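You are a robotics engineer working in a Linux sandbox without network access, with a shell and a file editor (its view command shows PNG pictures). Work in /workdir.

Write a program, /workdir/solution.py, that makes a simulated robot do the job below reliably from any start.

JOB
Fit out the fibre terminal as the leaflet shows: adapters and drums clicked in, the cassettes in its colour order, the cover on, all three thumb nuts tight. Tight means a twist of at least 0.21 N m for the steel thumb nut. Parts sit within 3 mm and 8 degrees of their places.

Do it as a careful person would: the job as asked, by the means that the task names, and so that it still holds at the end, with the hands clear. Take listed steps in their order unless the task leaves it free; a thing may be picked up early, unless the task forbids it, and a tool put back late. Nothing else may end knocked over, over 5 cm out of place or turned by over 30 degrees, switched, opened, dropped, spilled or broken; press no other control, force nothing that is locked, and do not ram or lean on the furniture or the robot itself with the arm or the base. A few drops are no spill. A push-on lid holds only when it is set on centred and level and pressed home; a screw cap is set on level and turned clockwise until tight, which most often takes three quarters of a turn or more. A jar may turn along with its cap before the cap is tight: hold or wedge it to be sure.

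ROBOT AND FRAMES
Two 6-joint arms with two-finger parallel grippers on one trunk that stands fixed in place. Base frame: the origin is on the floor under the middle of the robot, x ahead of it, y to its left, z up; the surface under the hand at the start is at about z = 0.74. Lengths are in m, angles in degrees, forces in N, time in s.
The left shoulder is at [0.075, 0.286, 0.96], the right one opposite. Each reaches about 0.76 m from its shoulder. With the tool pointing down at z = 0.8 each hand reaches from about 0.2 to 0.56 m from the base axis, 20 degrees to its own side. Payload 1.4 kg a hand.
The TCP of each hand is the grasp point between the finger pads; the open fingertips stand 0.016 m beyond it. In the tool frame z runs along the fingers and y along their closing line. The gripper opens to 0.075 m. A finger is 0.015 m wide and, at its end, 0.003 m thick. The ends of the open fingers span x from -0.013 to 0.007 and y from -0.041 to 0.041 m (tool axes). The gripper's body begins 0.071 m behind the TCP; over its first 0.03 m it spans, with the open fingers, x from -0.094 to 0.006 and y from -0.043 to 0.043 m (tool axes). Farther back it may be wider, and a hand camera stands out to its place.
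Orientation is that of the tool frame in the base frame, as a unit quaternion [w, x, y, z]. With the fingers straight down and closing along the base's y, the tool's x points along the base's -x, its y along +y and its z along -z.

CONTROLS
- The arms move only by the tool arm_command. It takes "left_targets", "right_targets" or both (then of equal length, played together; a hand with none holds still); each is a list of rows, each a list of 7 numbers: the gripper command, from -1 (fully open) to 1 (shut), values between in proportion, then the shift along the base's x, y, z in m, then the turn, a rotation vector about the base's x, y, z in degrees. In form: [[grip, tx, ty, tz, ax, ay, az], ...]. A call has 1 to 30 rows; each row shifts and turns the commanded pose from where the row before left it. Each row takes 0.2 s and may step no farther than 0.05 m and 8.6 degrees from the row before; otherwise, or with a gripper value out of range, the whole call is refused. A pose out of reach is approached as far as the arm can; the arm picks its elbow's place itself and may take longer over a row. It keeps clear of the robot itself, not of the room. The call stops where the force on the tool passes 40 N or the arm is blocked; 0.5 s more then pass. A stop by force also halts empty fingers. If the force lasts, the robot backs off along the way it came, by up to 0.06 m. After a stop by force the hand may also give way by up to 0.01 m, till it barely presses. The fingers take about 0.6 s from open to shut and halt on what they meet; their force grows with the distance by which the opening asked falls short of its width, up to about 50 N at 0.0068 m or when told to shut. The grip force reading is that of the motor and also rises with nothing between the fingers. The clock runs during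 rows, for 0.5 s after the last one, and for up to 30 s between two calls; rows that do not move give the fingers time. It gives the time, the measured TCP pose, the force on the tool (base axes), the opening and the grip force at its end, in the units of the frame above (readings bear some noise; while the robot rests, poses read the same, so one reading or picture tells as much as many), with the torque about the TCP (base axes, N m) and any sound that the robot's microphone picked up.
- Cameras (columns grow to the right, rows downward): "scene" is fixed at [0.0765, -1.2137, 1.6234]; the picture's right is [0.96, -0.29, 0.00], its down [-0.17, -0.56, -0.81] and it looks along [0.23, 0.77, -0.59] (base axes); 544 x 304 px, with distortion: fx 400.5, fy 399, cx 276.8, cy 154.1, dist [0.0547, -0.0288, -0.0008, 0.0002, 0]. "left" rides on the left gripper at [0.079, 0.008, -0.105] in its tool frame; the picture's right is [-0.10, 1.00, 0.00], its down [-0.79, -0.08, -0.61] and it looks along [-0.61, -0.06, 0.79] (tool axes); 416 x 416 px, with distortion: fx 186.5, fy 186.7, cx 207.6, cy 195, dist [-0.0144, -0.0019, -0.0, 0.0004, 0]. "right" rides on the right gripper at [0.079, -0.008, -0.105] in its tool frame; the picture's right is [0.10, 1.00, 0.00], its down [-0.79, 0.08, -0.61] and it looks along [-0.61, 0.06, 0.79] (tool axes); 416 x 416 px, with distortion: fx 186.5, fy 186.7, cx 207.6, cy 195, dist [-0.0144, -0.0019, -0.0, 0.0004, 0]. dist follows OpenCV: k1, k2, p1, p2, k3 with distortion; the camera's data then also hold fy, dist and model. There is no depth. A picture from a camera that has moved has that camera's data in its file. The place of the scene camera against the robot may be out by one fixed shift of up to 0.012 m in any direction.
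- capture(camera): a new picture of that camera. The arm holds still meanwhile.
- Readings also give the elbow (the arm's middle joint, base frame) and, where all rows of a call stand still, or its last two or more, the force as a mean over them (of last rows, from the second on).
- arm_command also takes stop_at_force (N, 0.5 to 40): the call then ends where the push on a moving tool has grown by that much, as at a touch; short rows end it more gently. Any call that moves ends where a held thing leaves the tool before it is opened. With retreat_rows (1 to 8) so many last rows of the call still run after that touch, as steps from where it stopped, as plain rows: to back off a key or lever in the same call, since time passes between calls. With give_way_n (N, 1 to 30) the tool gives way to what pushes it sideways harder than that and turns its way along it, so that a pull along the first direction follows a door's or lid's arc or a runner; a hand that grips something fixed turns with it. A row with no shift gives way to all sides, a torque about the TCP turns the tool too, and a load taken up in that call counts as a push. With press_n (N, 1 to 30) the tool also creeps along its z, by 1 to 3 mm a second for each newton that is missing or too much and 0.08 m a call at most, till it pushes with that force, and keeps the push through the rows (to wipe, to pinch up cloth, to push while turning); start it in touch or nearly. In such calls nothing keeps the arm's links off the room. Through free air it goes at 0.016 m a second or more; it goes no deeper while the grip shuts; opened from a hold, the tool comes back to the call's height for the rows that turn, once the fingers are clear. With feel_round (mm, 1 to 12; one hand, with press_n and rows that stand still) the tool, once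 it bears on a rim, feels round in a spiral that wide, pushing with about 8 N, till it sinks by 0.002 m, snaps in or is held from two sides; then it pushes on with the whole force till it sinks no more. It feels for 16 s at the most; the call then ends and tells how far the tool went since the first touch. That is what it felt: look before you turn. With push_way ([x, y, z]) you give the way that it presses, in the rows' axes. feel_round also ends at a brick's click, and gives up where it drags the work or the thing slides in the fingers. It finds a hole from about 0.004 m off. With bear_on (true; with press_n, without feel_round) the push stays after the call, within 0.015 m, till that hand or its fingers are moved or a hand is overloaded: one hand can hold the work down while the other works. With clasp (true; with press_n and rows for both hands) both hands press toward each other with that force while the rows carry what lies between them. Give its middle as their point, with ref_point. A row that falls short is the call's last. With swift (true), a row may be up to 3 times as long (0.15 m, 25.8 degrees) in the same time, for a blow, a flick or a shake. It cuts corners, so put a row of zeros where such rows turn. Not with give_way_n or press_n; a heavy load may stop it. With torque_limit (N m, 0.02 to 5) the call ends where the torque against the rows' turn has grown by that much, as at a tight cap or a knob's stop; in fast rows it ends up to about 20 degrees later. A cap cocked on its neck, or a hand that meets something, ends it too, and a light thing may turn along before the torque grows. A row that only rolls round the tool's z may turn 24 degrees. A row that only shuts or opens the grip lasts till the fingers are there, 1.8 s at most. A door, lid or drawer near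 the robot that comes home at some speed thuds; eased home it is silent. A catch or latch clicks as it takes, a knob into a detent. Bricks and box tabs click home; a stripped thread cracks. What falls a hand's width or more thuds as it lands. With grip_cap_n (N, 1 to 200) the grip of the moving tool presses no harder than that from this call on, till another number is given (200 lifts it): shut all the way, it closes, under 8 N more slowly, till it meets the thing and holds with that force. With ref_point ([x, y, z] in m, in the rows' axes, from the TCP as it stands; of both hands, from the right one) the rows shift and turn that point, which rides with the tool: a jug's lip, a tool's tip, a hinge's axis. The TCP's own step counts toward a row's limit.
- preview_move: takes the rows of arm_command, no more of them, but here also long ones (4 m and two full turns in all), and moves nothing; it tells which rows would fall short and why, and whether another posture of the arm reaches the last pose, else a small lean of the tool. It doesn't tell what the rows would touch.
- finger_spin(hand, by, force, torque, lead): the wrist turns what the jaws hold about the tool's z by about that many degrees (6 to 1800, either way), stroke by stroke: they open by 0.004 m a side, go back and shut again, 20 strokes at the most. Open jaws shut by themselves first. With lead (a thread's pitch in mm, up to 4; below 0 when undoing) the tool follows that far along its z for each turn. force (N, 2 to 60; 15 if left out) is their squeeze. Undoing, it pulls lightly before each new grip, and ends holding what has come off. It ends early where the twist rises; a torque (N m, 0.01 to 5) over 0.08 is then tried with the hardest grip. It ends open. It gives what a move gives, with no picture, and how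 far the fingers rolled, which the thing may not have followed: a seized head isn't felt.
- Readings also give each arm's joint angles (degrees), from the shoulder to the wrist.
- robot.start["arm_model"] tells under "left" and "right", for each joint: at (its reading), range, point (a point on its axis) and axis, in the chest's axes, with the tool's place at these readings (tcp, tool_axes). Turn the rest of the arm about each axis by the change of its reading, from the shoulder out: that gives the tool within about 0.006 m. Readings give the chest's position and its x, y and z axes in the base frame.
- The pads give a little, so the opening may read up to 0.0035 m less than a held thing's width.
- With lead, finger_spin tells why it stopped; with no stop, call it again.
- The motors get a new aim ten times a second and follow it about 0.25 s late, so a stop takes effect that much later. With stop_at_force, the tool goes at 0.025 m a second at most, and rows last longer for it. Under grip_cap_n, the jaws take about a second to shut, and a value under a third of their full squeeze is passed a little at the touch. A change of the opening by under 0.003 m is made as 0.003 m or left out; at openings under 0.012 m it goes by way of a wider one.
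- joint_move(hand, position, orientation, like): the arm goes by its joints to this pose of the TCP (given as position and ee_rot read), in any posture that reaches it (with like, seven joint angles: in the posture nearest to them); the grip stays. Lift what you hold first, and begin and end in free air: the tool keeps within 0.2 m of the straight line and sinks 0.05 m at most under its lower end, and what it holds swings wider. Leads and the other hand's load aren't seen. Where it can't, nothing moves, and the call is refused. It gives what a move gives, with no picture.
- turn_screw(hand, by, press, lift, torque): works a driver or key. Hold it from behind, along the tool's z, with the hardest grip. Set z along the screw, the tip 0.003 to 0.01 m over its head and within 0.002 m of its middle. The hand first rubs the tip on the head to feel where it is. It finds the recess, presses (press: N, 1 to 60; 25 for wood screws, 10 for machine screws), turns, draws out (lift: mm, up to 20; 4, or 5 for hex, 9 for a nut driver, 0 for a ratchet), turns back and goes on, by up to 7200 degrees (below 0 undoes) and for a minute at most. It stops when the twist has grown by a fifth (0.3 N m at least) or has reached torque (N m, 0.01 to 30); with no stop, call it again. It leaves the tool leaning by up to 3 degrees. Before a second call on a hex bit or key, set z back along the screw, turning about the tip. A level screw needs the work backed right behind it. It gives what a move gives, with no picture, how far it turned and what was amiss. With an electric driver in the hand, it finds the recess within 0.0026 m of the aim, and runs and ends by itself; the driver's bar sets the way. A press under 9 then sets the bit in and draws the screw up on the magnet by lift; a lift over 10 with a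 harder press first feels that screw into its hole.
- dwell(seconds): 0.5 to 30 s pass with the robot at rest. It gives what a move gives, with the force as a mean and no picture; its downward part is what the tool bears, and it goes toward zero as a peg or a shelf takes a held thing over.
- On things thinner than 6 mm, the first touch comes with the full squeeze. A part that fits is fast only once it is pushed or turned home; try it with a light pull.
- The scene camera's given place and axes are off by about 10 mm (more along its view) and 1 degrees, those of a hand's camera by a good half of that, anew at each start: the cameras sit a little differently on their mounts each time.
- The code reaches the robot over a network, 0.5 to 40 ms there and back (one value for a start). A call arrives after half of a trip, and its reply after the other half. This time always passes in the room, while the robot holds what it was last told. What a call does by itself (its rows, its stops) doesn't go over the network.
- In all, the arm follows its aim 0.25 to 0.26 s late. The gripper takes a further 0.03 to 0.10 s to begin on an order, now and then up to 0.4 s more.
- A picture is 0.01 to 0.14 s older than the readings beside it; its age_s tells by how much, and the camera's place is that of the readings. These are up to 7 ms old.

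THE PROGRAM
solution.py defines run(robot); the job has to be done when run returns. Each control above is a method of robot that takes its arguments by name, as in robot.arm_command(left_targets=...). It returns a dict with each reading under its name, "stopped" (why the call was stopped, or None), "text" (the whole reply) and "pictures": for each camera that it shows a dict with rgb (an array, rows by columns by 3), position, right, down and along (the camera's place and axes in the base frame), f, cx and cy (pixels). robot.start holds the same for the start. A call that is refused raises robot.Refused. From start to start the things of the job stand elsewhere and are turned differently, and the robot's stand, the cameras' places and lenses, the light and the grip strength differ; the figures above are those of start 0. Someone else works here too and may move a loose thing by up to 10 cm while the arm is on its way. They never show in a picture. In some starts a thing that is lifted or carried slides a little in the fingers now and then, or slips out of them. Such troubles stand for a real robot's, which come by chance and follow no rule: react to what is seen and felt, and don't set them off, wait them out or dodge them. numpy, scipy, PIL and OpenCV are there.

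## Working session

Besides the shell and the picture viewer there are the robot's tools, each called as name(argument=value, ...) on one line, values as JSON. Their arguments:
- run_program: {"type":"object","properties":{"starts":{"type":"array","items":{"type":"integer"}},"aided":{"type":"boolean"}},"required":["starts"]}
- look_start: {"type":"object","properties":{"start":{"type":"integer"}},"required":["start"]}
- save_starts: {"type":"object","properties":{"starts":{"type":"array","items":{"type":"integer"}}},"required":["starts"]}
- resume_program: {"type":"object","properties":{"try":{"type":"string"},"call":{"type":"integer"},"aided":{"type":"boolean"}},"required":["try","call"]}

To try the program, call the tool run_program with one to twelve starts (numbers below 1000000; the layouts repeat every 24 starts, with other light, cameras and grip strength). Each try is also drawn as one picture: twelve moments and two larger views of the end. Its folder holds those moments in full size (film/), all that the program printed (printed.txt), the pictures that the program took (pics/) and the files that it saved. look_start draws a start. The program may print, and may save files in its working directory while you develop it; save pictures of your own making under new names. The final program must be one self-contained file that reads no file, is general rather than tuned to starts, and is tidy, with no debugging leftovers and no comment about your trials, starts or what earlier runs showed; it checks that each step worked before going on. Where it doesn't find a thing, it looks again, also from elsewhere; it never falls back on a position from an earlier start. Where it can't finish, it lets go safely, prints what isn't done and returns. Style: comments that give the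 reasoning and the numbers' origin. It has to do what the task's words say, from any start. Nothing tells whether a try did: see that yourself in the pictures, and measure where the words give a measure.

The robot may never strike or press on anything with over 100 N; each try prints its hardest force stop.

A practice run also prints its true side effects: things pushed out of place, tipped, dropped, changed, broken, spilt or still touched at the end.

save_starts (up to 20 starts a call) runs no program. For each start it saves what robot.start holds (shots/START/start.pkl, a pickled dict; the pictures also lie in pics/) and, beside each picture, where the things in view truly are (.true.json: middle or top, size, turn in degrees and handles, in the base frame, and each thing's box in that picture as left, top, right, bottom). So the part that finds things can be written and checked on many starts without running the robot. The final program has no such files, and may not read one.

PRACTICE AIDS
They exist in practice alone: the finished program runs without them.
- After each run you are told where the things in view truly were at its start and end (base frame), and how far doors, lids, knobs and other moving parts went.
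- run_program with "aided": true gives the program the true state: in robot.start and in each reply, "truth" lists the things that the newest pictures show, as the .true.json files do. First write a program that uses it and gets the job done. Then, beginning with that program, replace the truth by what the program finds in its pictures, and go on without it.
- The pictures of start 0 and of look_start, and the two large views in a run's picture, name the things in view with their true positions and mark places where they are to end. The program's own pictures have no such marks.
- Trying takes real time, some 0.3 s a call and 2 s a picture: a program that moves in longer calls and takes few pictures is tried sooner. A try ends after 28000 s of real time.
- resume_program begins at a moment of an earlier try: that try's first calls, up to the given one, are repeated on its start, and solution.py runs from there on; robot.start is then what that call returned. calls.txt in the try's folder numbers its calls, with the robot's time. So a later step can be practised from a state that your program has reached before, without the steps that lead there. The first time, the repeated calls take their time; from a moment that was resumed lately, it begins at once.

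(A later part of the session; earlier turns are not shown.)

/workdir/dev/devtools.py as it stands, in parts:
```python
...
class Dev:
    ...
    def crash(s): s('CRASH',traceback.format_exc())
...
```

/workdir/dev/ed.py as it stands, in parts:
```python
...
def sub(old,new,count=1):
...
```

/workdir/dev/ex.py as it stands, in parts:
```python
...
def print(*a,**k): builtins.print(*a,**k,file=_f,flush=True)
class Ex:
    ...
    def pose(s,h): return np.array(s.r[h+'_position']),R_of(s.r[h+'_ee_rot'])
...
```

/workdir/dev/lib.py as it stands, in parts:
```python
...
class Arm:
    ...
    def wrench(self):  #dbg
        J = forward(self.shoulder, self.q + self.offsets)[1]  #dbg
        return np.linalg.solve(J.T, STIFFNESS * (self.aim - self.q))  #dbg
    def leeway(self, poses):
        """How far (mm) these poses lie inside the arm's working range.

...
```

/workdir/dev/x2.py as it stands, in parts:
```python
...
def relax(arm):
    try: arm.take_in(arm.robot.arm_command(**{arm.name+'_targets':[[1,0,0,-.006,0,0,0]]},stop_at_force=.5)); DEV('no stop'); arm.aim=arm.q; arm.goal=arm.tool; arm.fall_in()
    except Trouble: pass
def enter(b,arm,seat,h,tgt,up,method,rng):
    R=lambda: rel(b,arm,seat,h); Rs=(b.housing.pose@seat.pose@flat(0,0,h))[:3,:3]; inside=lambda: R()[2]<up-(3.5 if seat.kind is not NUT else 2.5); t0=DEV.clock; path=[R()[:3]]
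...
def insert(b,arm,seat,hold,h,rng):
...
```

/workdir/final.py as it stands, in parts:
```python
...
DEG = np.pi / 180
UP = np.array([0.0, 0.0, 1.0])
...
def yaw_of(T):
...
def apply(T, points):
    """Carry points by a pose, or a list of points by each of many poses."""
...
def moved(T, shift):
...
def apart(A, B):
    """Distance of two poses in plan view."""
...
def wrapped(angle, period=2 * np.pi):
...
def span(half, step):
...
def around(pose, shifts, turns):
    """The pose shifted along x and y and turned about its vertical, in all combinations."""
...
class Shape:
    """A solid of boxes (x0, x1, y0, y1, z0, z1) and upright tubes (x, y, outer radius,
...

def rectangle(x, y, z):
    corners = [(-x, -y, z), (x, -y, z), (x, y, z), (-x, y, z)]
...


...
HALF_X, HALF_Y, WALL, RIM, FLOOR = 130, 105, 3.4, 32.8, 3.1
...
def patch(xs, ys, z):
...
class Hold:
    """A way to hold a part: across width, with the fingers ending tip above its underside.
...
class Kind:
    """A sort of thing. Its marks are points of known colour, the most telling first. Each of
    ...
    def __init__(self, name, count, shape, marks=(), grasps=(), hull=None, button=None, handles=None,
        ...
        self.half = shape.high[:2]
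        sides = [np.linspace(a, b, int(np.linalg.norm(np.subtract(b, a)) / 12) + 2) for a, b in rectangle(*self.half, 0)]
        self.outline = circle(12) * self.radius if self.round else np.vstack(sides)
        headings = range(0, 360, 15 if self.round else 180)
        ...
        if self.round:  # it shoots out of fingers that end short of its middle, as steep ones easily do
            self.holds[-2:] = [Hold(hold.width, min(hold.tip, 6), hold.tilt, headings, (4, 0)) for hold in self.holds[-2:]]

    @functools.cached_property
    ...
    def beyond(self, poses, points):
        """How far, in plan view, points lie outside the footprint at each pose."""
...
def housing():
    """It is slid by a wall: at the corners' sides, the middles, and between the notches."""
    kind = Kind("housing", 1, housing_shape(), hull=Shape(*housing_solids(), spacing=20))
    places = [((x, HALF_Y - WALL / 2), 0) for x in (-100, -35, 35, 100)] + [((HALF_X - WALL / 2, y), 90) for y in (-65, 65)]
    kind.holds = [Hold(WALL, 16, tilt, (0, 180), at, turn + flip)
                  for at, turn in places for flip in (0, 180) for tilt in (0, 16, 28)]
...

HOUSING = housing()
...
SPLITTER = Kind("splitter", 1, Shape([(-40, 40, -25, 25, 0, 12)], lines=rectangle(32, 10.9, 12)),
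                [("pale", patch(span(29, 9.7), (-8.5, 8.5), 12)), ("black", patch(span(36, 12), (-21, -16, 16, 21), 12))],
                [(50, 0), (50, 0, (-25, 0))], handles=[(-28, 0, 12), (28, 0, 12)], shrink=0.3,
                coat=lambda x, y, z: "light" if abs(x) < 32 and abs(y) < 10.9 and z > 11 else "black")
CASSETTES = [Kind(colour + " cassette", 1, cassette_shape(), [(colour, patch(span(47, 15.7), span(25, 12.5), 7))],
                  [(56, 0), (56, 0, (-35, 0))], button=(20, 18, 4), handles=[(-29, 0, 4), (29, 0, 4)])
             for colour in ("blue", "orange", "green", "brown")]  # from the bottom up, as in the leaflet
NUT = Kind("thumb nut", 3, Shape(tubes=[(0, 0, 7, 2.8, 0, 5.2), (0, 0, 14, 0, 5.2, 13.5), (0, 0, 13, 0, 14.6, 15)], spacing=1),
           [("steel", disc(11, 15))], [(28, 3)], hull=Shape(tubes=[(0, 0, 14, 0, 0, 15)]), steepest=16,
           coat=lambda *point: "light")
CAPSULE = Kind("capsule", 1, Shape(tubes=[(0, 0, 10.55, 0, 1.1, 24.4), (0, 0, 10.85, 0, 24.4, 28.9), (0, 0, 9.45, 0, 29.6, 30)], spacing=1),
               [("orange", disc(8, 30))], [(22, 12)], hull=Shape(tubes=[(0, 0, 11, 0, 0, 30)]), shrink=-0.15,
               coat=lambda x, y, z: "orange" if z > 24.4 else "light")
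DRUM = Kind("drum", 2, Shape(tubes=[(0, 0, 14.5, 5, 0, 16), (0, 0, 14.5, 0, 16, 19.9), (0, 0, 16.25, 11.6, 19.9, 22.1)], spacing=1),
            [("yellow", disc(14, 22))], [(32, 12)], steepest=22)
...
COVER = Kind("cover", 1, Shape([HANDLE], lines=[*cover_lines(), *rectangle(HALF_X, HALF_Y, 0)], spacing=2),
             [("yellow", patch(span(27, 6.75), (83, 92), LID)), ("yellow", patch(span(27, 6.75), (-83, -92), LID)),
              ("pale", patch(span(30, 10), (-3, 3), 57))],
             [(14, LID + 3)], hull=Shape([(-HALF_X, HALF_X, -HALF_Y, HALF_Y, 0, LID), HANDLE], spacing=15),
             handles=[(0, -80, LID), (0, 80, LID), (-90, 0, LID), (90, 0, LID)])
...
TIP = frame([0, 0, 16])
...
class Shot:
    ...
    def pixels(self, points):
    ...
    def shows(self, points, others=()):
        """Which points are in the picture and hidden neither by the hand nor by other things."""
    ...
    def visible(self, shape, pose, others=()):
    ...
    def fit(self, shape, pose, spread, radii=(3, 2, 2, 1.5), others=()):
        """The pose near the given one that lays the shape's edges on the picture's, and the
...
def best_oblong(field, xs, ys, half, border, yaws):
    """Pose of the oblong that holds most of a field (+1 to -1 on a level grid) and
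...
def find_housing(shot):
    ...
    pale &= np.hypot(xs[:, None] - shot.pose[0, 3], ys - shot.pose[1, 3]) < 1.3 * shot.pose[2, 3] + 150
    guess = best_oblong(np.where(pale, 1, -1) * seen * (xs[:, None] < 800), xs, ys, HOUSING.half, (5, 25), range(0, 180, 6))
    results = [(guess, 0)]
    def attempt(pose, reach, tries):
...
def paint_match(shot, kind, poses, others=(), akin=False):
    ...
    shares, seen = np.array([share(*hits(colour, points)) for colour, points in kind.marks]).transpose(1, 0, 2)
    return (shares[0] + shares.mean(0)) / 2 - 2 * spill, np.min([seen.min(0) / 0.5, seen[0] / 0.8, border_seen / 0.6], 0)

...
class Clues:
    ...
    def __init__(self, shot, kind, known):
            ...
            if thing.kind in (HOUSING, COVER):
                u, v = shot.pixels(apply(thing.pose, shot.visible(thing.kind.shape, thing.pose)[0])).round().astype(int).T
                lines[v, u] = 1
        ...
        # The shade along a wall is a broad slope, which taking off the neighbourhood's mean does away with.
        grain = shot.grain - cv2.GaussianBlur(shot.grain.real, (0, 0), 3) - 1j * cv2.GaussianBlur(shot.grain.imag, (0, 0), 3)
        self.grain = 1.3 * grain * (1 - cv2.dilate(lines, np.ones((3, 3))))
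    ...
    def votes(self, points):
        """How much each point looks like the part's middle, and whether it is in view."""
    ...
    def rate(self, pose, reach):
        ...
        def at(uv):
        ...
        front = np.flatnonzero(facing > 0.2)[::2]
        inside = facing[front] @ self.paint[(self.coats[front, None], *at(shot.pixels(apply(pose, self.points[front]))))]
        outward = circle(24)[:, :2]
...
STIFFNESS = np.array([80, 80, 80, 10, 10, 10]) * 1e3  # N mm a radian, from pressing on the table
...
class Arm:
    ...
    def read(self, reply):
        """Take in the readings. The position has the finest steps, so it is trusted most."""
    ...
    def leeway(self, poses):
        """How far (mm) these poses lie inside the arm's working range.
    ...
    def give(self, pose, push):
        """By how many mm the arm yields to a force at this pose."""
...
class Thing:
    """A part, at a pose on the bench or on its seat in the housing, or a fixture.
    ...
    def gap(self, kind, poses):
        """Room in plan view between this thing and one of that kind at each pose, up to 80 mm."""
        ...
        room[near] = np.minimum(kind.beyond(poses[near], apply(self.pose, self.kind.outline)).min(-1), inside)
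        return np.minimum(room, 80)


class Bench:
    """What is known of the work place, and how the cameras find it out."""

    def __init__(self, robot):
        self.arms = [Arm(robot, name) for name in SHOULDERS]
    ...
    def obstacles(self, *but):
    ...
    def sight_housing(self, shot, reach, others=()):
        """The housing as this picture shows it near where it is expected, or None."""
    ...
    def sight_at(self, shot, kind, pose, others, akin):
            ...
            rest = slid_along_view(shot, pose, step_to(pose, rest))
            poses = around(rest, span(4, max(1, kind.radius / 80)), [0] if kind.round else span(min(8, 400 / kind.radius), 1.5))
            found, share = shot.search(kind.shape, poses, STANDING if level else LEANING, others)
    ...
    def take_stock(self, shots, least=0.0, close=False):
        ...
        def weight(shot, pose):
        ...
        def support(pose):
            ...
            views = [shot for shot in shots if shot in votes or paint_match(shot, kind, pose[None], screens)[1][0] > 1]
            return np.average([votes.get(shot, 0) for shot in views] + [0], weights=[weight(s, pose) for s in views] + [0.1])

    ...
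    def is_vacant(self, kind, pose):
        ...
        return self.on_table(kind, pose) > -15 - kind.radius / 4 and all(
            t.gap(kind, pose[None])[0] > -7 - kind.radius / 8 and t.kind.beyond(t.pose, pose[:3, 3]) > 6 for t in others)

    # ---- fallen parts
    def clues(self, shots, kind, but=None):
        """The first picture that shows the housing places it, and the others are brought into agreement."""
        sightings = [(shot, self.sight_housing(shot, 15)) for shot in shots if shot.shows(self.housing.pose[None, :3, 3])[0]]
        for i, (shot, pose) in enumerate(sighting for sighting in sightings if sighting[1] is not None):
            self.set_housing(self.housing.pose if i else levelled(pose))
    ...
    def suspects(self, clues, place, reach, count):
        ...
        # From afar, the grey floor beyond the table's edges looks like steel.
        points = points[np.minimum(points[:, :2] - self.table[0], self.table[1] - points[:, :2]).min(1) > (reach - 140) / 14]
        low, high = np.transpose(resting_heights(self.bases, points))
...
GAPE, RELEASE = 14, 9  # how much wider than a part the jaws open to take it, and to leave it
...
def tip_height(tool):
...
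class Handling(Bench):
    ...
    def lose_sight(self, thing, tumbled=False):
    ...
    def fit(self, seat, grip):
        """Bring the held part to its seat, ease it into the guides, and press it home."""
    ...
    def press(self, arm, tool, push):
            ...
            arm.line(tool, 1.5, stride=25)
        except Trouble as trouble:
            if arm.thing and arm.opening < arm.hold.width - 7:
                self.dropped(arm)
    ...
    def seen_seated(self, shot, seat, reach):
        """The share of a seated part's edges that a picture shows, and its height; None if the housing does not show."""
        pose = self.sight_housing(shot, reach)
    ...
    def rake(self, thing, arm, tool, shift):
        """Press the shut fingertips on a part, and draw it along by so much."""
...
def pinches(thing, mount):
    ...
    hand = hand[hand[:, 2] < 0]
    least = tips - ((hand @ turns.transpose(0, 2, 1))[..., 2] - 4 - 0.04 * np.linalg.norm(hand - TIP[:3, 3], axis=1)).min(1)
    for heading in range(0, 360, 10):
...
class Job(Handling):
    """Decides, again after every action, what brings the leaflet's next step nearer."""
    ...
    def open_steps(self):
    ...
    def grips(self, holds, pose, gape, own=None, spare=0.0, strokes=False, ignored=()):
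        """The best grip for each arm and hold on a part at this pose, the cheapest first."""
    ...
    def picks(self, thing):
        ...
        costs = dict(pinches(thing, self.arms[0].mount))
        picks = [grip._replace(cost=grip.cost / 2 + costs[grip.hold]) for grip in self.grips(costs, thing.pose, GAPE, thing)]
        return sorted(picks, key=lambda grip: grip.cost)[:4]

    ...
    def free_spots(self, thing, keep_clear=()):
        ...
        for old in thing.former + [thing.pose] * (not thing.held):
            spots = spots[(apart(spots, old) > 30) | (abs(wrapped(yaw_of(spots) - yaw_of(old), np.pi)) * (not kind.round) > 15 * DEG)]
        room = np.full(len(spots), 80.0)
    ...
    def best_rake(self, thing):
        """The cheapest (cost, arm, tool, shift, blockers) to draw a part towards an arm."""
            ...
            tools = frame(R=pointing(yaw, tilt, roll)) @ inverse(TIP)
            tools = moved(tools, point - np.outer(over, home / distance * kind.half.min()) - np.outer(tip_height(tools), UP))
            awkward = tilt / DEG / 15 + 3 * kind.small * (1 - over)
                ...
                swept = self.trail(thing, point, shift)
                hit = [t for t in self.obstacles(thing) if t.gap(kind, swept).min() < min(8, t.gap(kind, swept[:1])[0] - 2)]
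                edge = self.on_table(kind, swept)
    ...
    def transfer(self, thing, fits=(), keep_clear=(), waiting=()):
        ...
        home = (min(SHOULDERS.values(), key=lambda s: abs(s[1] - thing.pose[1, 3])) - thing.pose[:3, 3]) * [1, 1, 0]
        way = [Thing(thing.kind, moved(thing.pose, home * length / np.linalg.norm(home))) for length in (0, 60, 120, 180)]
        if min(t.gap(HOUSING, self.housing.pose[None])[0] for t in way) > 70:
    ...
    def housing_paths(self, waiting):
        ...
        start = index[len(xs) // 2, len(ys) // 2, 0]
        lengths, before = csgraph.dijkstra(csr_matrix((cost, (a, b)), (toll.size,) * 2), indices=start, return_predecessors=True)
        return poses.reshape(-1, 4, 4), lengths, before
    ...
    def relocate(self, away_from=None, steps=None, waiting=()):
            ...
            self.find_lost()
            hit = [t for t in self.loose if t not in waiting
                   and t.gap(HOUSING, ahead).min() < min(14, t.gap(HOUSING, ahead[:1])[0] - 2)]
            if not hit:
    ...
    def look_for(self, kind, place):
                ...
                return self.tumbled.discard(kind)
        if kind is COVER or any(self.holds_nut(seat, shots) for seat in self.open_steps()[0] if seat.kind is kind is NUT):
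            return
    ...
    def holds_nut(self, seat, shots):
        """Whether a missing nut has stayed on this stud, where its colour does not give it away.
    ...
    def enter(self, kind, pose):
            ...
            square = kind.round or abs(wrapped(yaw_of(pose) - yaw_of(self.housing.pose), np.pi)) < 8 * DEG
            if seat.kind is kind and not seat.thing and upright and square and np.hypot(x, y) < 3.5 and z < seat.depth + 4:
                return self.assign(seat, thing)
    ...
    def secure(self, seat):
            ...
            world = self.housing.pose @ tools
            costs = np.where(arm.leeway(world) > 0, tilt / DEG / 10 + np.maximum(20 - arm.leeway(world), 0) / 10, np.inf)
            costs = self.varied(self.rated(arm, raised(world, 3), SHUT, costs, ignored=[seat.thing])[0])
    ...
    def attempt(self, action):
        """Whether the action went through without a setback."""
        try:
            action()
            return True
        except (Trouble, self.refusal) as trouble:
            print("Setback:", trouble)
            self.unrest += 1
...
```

```bash
cd /workdir/dev; export OMP_NUM_THREADS=1; cp ../final.py /tmp/final_before_wrap.py; cat > /tmp/e.py <<'E'
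from ed import *
sub('''        sides = [np.linspace(a, b, int(np.linalg.norm(np.subtract(b, a)) / 12) + 2) for a, b in rectangle(*self.half, 0)]''',
'''        sides = [np.linspace(a, b, int(np.linalg.norm(np.subtract(b, a)) / 12) + 2)
                 for a, b in rectangle(*self.half, 0)]''')
sub('''            self.holds[-2:] = [Hold(hold.width, min(hold.tip, 6), hold.tilt, headings, (4, 0)) for hold in self.holds[-2:]]''',
'''            self.holds[-2:] = [Hold(hold.width, min(hold.tip, 6), hold.tilt, headings, (4, 0))
                               for hold in self.holds[-2:]]''')
sub('''    places = [((x, HALF_Y - WALL / 2), 0) for x in (-100, -35, 35, 100)] + [((HALF_X - WALL / 2, y), 90) for y in (-65, 65)]''',
'''    places = [((x, HALF_Y - WALL / 2), 0) for x in (-100, -35, 35, 100)]
    places += [((HALF_X - WALL / 2, y), 90) for y in (-65, 65)]''')
sub('''                [("pale", patch(span(29, 9.7), (-8.5, 8.5), 12)), ("black", patch(span(36, 12), (-21, -16, 16, 21), 12))],''',
'''                [("pale", patch(span(29, 9.7), (-8.5, 8.5), 12)),
                 ("black", patch(span(36, 12), (-21, -16, 16, 21), 12))],''')
sub('''NUT = Kind("thumb nut", 3, Shape(tubes=[(0, 0, 7, 2.8, 0, 5.2), (0, 0, 14, 0, 5.2, 13.5), (0, 0, 13, 0, 14.6, 15)], spacing=1),''',
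'''NUT = Kind("thumb nut", 3, lathed((7, 2.8, 0, 5.2), (14, 0, 5.2, 13.5), (13, 0, 14.6, 15)),''')
sub('''CAPSULE = Kind("capsule", 1, Shape(tubes=[(0, 0, 10.55, 0, 1.1, 24.4), (0, 0, 10.85, 0, 24.4, 28.9), (0, 0, 9.45, 0, 29.6, 30)], spacing=1),''',
'''CAPSULE = Kind("capsule", 1, lathed((10.55, 0, 1.1, 24.4), (10.85, 0, 24.4, 28.9), (9.45, 0, 29.6, 30)),''')
sub('''DRUM = Kind("drum", 2, Shape(tubes=[(0, 0, 14.5, 5, 0, 16), (0, 0, 14.5, 0, 16, 19.9), (0, 0, 16.25, 11.6, 19.9, 22.1)], spacing=1),''',
'''DRUM = Kind("drum", 2, lathed((14.5, 5, 0, 16), (14.5, 0, 16, 19.9), (16.25, 11.6, 19.9, 22.1)),''')
sub('''def rectangle(x, y, z):''','''def lathed(*rings):
    """A round part, of rings (outer radius, inner radius, z0, z1) about its axis."""
    return Shape(tubes=[(0, 0, *ring) for ring in rings], spacing=1)


def rectangle(x, y, z):''')
sub('''    guess = best_oblong(np.where(pale, 1, -1) * seen * (xs[:, None] < 800), xs, ys, HOUSING.half, (5, 25), range(0, 180, 6))''',
'''    field = np.where(pale, 1, -1) * seen * (xs[:, None] < 800)
    guess = best_oblong(field, xs, ys, HOUSING.half, (5, 25), range(0, 180, 6))''')
sub('''    return (shares[0] + shares.mean(0)) / 2 - 2 * spill, np.min([seen.min(0) / 0.5, seen[0] / 0.8, border_seen / 0.6], 0)''',
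'''    in_view = np.min([seen.min(0) / 0.5, seen[0] / 0.8, border_seen / 0.6], 0)
    return (shares[0] + shares.mean(0)) / 2 - 2 * spill, in_view''')
sub('''                u, v = shot.pixels(apply(thing.pose, shot.visible(thing.kind.shape, thing.pose)[0])).round().astype(int).T''',
'''                edges = apply(thing.pose, shot.visible(thing.kind.shape, thing.pose)[0])
                u, v = shot.pixels(edges).round().astype(int).T''')
sub('''        grain = shot.grain - cv2.GaussianBlur(shot.grain.real, (0, 0), 3) - 1j * cv2.GaussianBlur(shot.grain.imag, (0, 0), 3)''',
'''        real, imaginary = (cv2.GaussianBlur(part, (0, 0), 3) for part in (shot.grain.real, shot.grain.imag))
        grain = shot.grain - real - 1j * imaginary''')
sub('''        inside = facing[front] @ self.paint[(self.coats[front, None], *at(shot.pixels(apply(pose, self.points[front]))))]''',
'''        v, u = at(shot.pixels(apply(pose, self.points[front])))
        inside = facing[front] @ self.paint[self.coats[front, None], v, u]''')
sub('''            poses = around(rest, span(4, max(1, kind.radius / 80)), [0] if kind.round else span(min(8, 400 / kind.radius), 1.5))''',
'''            turns = [0] if kind.round else span(min(8, 400 / kind.radius), 1.5)
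            poses = around(rest, span(4, max(1, kind.radius / 80)), turns)''')
sub('''            return np.average([votes.get(shot, 0) for shot in views] + [0], weights=[weight(s, pose) for s in views] + [0.1])''',
'''            weights = [weight(shot, pose) for shot in views]
            return np.average([votes.get(shot, 0) for shot in views] + [0], weights=weights + [0.1])''')
sub('''            t.gap(kind, pose[None])[0] > -7 - kind.radius / 8 and t.kind.beyond(t.pose, pose[:3, 3]) > 6 for t in others)''',
'''            t.gap(kind, pose[None])[0] > -7 - kind.radius / 8 and t.kind.beyond(t.pose, pose[:3, 3]) > 6
            for t in others)''')
sub('''        sightings = [(shot, self.sight_housing(shot, 15)) for shot in shots if shot.shows(self.housing.pose[None, :3, 3])[0]]''',
'''        sightings = [(shot, self.sight_housing(shot, 15))
                     for shot in shots if shot.shows(self.housing.pose[None, :3, 3])[0]]''')
sub('''        points = points[np.minimum(points[:, :2] - self.table[0], self.table[1] - points[:, :2]).min(1) > (reach - 140) / 14]''',
'''        inside = np.minimum(points[:, :2] - self.table[0], self.table[1] - points[:, :2]).min(1)
        points = points[inside > (reach - 140) / 14]''')
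sub('''        """The share of a seated part's edges that a picture shows, and its height; None if the housing does not show."""''',
'''        """The share of a seated part's edges that a picture shows, and its height; None without the housing."""''')
sub('''    least = tips - ((hand @ turns.transpose(0, 2, 1))[..., 2] - 4 - 0.04 * np.linalg.norm(hand - TIP[:3, 3], axis=1)).min(1)''',
'''    margin = 4 + 0.04 * np.linalg.norm(hand - TIP[:3, 3], axis=1)
    least = tips - ((hand @ turns.transpose(0, 2, 1))[..., 2] - margin).min(1)''')
sub('''        picks = [grip._replace(cost=grip.cost / 2 + costs[grip.hold]) for grip in self.grips(costs, thing.pose, GAPE, thing)]''',
'''        picks = [grip._replace(cost=grip.cost / 2 + costs[grip.hold])
                 for grip in self.grips(costs, thing.pose, GAPE, thing)]''')
sub('''            spots = spots[(apart(spots, old) > 30) | (abs(wrapped(yaw_of(spots) - yaw_of(old), np.pi)) * (not kind.round) > 15 * DEG)]''',
'''            turn = abs(wrapped(yaw_of(spots) - yaw_of(old), np.pi)) * (not kind.round)
            spots = spots[(apart(spots, old) > 30) | (turn > 15 * DEG)]''')
sub('''            tools = moved(tools, point - np.outer(over, home / distance * kind.half.min()) - np.outer(tip_height(tools), UP))''',
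'''            beyond = np.outer(over, -home / distance * kind.half.min())
            tools = moved(tools, point + beyond - np.outer(tip_height(tools), UP))''')
sub('''                hit = [t for t in self.obstacles(thing) if t.gap(kind, swept).min() < min(8, t.gap(kind, swept[:1])[0] - 2)]''',
'''                hit = [t for t in self.obstacles(thing) if t.hinders(kind, swept, 8)]''')
sub('''            hit = [t for t in self.loose if t not in waiting
                   and t.gap(HOUSING, ahead).min() < min(14, t.gap(HOUSING, ahead[:1])[0] - 2)]''',
'''            hit = [t for t in self.loose if t not in waiting and t.hinders(HOUSING, ahead, 14)]''')
sub('''        return np.minimum(room, 80)
''','''        return np.minimum(room, 80)

    def hinders(self, kind, path, room):
        """Whether one of that kind comes nearer on its path than this room, and nearer than at its start."""
        gaps = self.gap(kind, path)
        return gaps.min() < min(room, gaps[0] - 2)
''')
sub('''        way = [Thing(thing.kind, moved(thing.pose, home * length / np.linalg.norm(home))) for length in (0, 60, 120, 180)]''',
'''        home /= np.linalg.norm(home)
        way = [Thing(thing.kind, moved(thing.pose, home * length)) for length in (0, 60, 120, 180)]''')
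sub('''        lengths, before = csgraph.dijkstra(csr_matrix((cost, (a, b)), (toll.size,) * 2), indices=start, return_predecessors=True)''',
'''        graph = csr_matrix((cost, (a, b)), (toll.size,) * 2)
        lengths, before = csgraph.dijkstra(graph, indices=start, return_predecessors=True)''')
sub('''        if kind is COVER or any(self.holds_nut(seat, shots) for seat in self.open_steps()[0] if seat.kind is kind is NUT):''',
'''        studs = [seat for seat in self.open_steps()[0] if seat.kind is kind is NUT]
        if kind is COVER or any(self.holds_nut(seat, shots) for seat in studs):''')
sub('''            if seat.kind is kind and not seat.thing and upright and square and np.hypot(x, y) < 3.5 and z < seat.depth + 4:''',
'''            there = np.hypot(x, y) < 3.5 and z < seat.depth + 4
            if seat.kind is kind and not seat.thing and upright and square and there:''')
sub('''            costs = np.where(arm.leeway(world) > 0, tilt / DEG / 10 + np.maximum(20 - arm.leeway(world), 0) / 10, np.inf)''',
'''            leeway = arm.leeway(world)
            costs = np.where(leeway > 0, tilt / DEG / 10 + np.maximum(20 - leeway, 0) / 10, np.inf)''')
sub('''        except Trouble as trouble:
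            DEV('press stopped', trouble, arm.heard)  #dbg''','''        except Trouble:
            DEV('press stopped', sys.exc_info()[1], arm.heard)  #dbg''')
sub('''        """Whether the action went through without a setback."""
''','''        """Whether the action went through without a setback. A picture with nothing
        usable in it is one too: it ends in an empty selection or a singular fit."""
''')
sub('''        except (Trouble, self.refusal) as trouble:
''','''        except (Trouble, self.refusal, ValueError, IndexError, cv2.error) as trouble:
            isinstance(trouble, (Trouble, self.refusal)) or DEV.crash()  #dbg
''')
sub('''        return np.linalg.solve(J.T, STIFFNESS * (self.aim - self.q))  #dbg
''','''        return np.linalg.solve(J.T, STIFFNESS * (self.aim - self.q))  #dbg
  #dbg
''')
E
PYTHONPATH=.:$PYTHONPATH python /tmp/e.py; ../build; python lint.py ../final.py | grep -v 'unused local'; grep -n -B3 -A3 'def leeway' ../final.py; python - <<'E'
import re
s=open('/workdir/final.py').read()
print(re.findall(r'.*\n\n\n\n.*',s)[:5]); print(re.findall(r'.*\n\n\n    .*',s)[:5]); print(re.findall(r'.*[^\n:]\n    def .*',s)[:9])
E
timeout 300 python mock.py 14 15 19 | cut -c1-200; head -3 /tmp/m2.txt >/dev/null; grep -E '^(14|15|19) ' /tmp/m2.txt | cut -c1-200
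```

```text
unused globals []
unused attrs []
unknown attrs []
3039 lines; longest 120 over 120: 0 False
1161-        """The pose of what is held."""
1162-        return self.tool @ self.grip
1163-
1164:    def leeway(self, poses):
1165-        """How far (mm) these poses lie inside the arm's working range.
1166-
1167-        The range ends where the elbow is nearly straight or sharply bent, at the beam, in
[]
[]
['    @functools.cached_property\n    def skin(self):', '    @functools.cached_property\n    def middle(self):', '    @property\n    def reddened(self):', '    @property\n    def image(self):', '    @property\n    def fingers(self):', '    @property\n    def grain(self):', '    @property\n    def colours(self):', '    """\n    def hits(colour, points):', '    @property\n    def mount(self):']
14 13s H52/-10 s:spspl r:brcas s:thnut s:thnut (5.9, 'stack nut', 16) [] 
15 14s H62/80 s:spspl s:brcas s:drdru H62/-50 s:thnut (4.9, 'stack nut', 16) [] 
19 12s s:thnut H48/0 r:orcas s:brcas (3.6, 'orange cassette', 22) [] 
14 13s H52/-10 s:spspl r:brcas s:thnut s:thnut (5.9, 'stack nut', 16) [] 
15 15s H62/80 s:spspl s:brcas s:drdru H62/-50 s:thnut (4.9, 'stack nut', 16) [] 
19 13s s:thnut H48/0 r:orcas s:brcas (3.6, 'orange cassette', 22) [] 
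```

```bash
cd /workdir; cat > solution.py <<'E'
import sys; sys.path.insert(0,'/workdir')
import final
from final import *
def work(job):
    job.get_bearings()
    t=max((t for t in job.loose if t.kind in CASSETTES),key=lambda t:t.pose[0,3])
    c,arm,tool,shift,b=job.best_rake(t)
    print('rake',c,b,arm.give(tool,0.5*shift/np.linalg.norm(shift)-UP) if np.isfinite(c) else '')
    if np.isfinite(c) and not b: print(job.attempt(lambda: job.rake(t,arm,tool,shift)))
    print(job.attempt(lambda: job.advance(job.open_steps()[0])),[t.kind.name for t in job.things if t.proven],job.time)
    s=job.survey; k=DRUM; d=next(t for t in job.loose if t.kind is k); job.lose_sight(d,True); print(job.attempt(job.find_lost),job.missing,job.time)
final.Job.work=work
run=final.run
E
```

```text
(no output)
```

run_program(starts=[387], aided=true)

```text
start 387: the program ran to its end; ended at 247 s after 149 calls; force stops 0; side effects: none; picture: runs/033_start387/film.png
truly, at the start (base frame, m): terminal housing middle [0.512, -0.018, 0.777], turned -86.0 degrees; splitter cartridge middle [0.424, 0.214, 0.746], turned 100.0 degrees; blue splice cassette middle [0.704, 0.18, 0.744], turned 94.0 degrees; orange splice cassette middle [0.618, 0.199, 0.744], turned 74.0 degrees; green splice cassette middle [0.517, 0.259, 0.744], turned -89.0 degrees; brown splice cassette middle [0.717, 0.404, 0.744], turned 58.0 degrees; desiccant capsule middle [0.5, -0.503, 0.755], turned -166.0 degrees; cable grommet middle [0.323, -0.388, 0.751], turned 11.0 degrees; cable grommet middle [0.351, -0.502, 0.751], turned -155.0 degrees; cable grommet middle [0.342, -0.34, 0.751], turned -130.0 degrees; clear cover middle [0.498, -0.307, 0.768], turned -89.0 degrees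; single adapter middle [0.345, 0.133, 0.753], turned -90.0 degrees; twin adapter middle [0.337, 0.275, 0.749], turned -66.0 degrees; twin adapter middle [0.344, 0.185, 0.753], turned -100.0 degrees; twin adapter middle [0.345, 0.092, 0.753], turned -90.0 degrees; twin adapter middle [0.345, 0.041, 0.753], turned -90.0 degrees
truly, at the end (base frame, m): terminal housing middle [0.511, -0.018, 0.777], turned -86.0 degrees; splitter cartridge middle [0.424, 0.214, 0.746], turned 100.0 degrees; orange splice cassette middle [0.618, 0.199, 0.744], turned 74.0 degrees; green splice cassette middle [0.517, 0.259, 0.744], turned -89.0 degrees; desiccant capsule middle [0.5, -0.503, 0.755], turned -166.0 degrees; cable grommet middle [0.323, -0.388, 0.751], turned 11.0 degrees; cable grommet middle [0.351, -0.502, 0.751], turned -155.0 degrees; cable grommet middle [0.342, -0.34, 0.751], turned -130.0 degrees; clear cover middle [0.498, -0.307, 0.768], turned -89.0 degrees; single adapter middle [0.451, 0.054, 0.763], turned -86.0 degrees; twin adapter middle [0.337, 0.275, 0.749], turned -66.0 degrees; twin adapter middle [0.344, 0.185, 0.753], turned -100.0 degrees; twin adapter middle [0.345, 0.092, 0.753], turned -90.0 degrees; twin adapter middle [0.345, 0.041, 0.753], turned -90.0 degrees; slack drum middle [0.281, 0.142, 0.751], turned -14.0 degrees; steel thumb nut middle [0.323, -0.016, 0.747], turned 133.0 degrees
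rake -3.1333333333333337 [] 14.255382858114965
True
True [] 222.0
True [] 233.3
Not done: adapter 2, adapter 3, adapter 4, adapter 5, splitter, blue cassette, orange cassette, green cassette, brown cassette, stack nut, capsule, left drum, right drum, grommet 1, grommet 2, grommet 3, cover, left cover nut, right cover nut
```

```bash
cd /workdir; ./build; python dev/lint.py final.py | grep -v 'unused local'; cp final.py solution.py; mkdir -p versions; cp final.py versions/v1.py; rm -rf versions/src_v1; cp -r src versions/src_v1; md5sum solution.py; grep -n "open(\|DEV\|workdir" solution.py; ls runs | tail -3; df -h /workdir | tail -1
```

```text
unused globals []
unused attrs []
unknown attrs []
3039 lines; longest 120 over 120: 0 False
8857c0fcba8d002e608e827ee5032729  solution.py
032_start394
032_start395
033_start387
/dev/vda        252G  3.2G   78G   4% /
```

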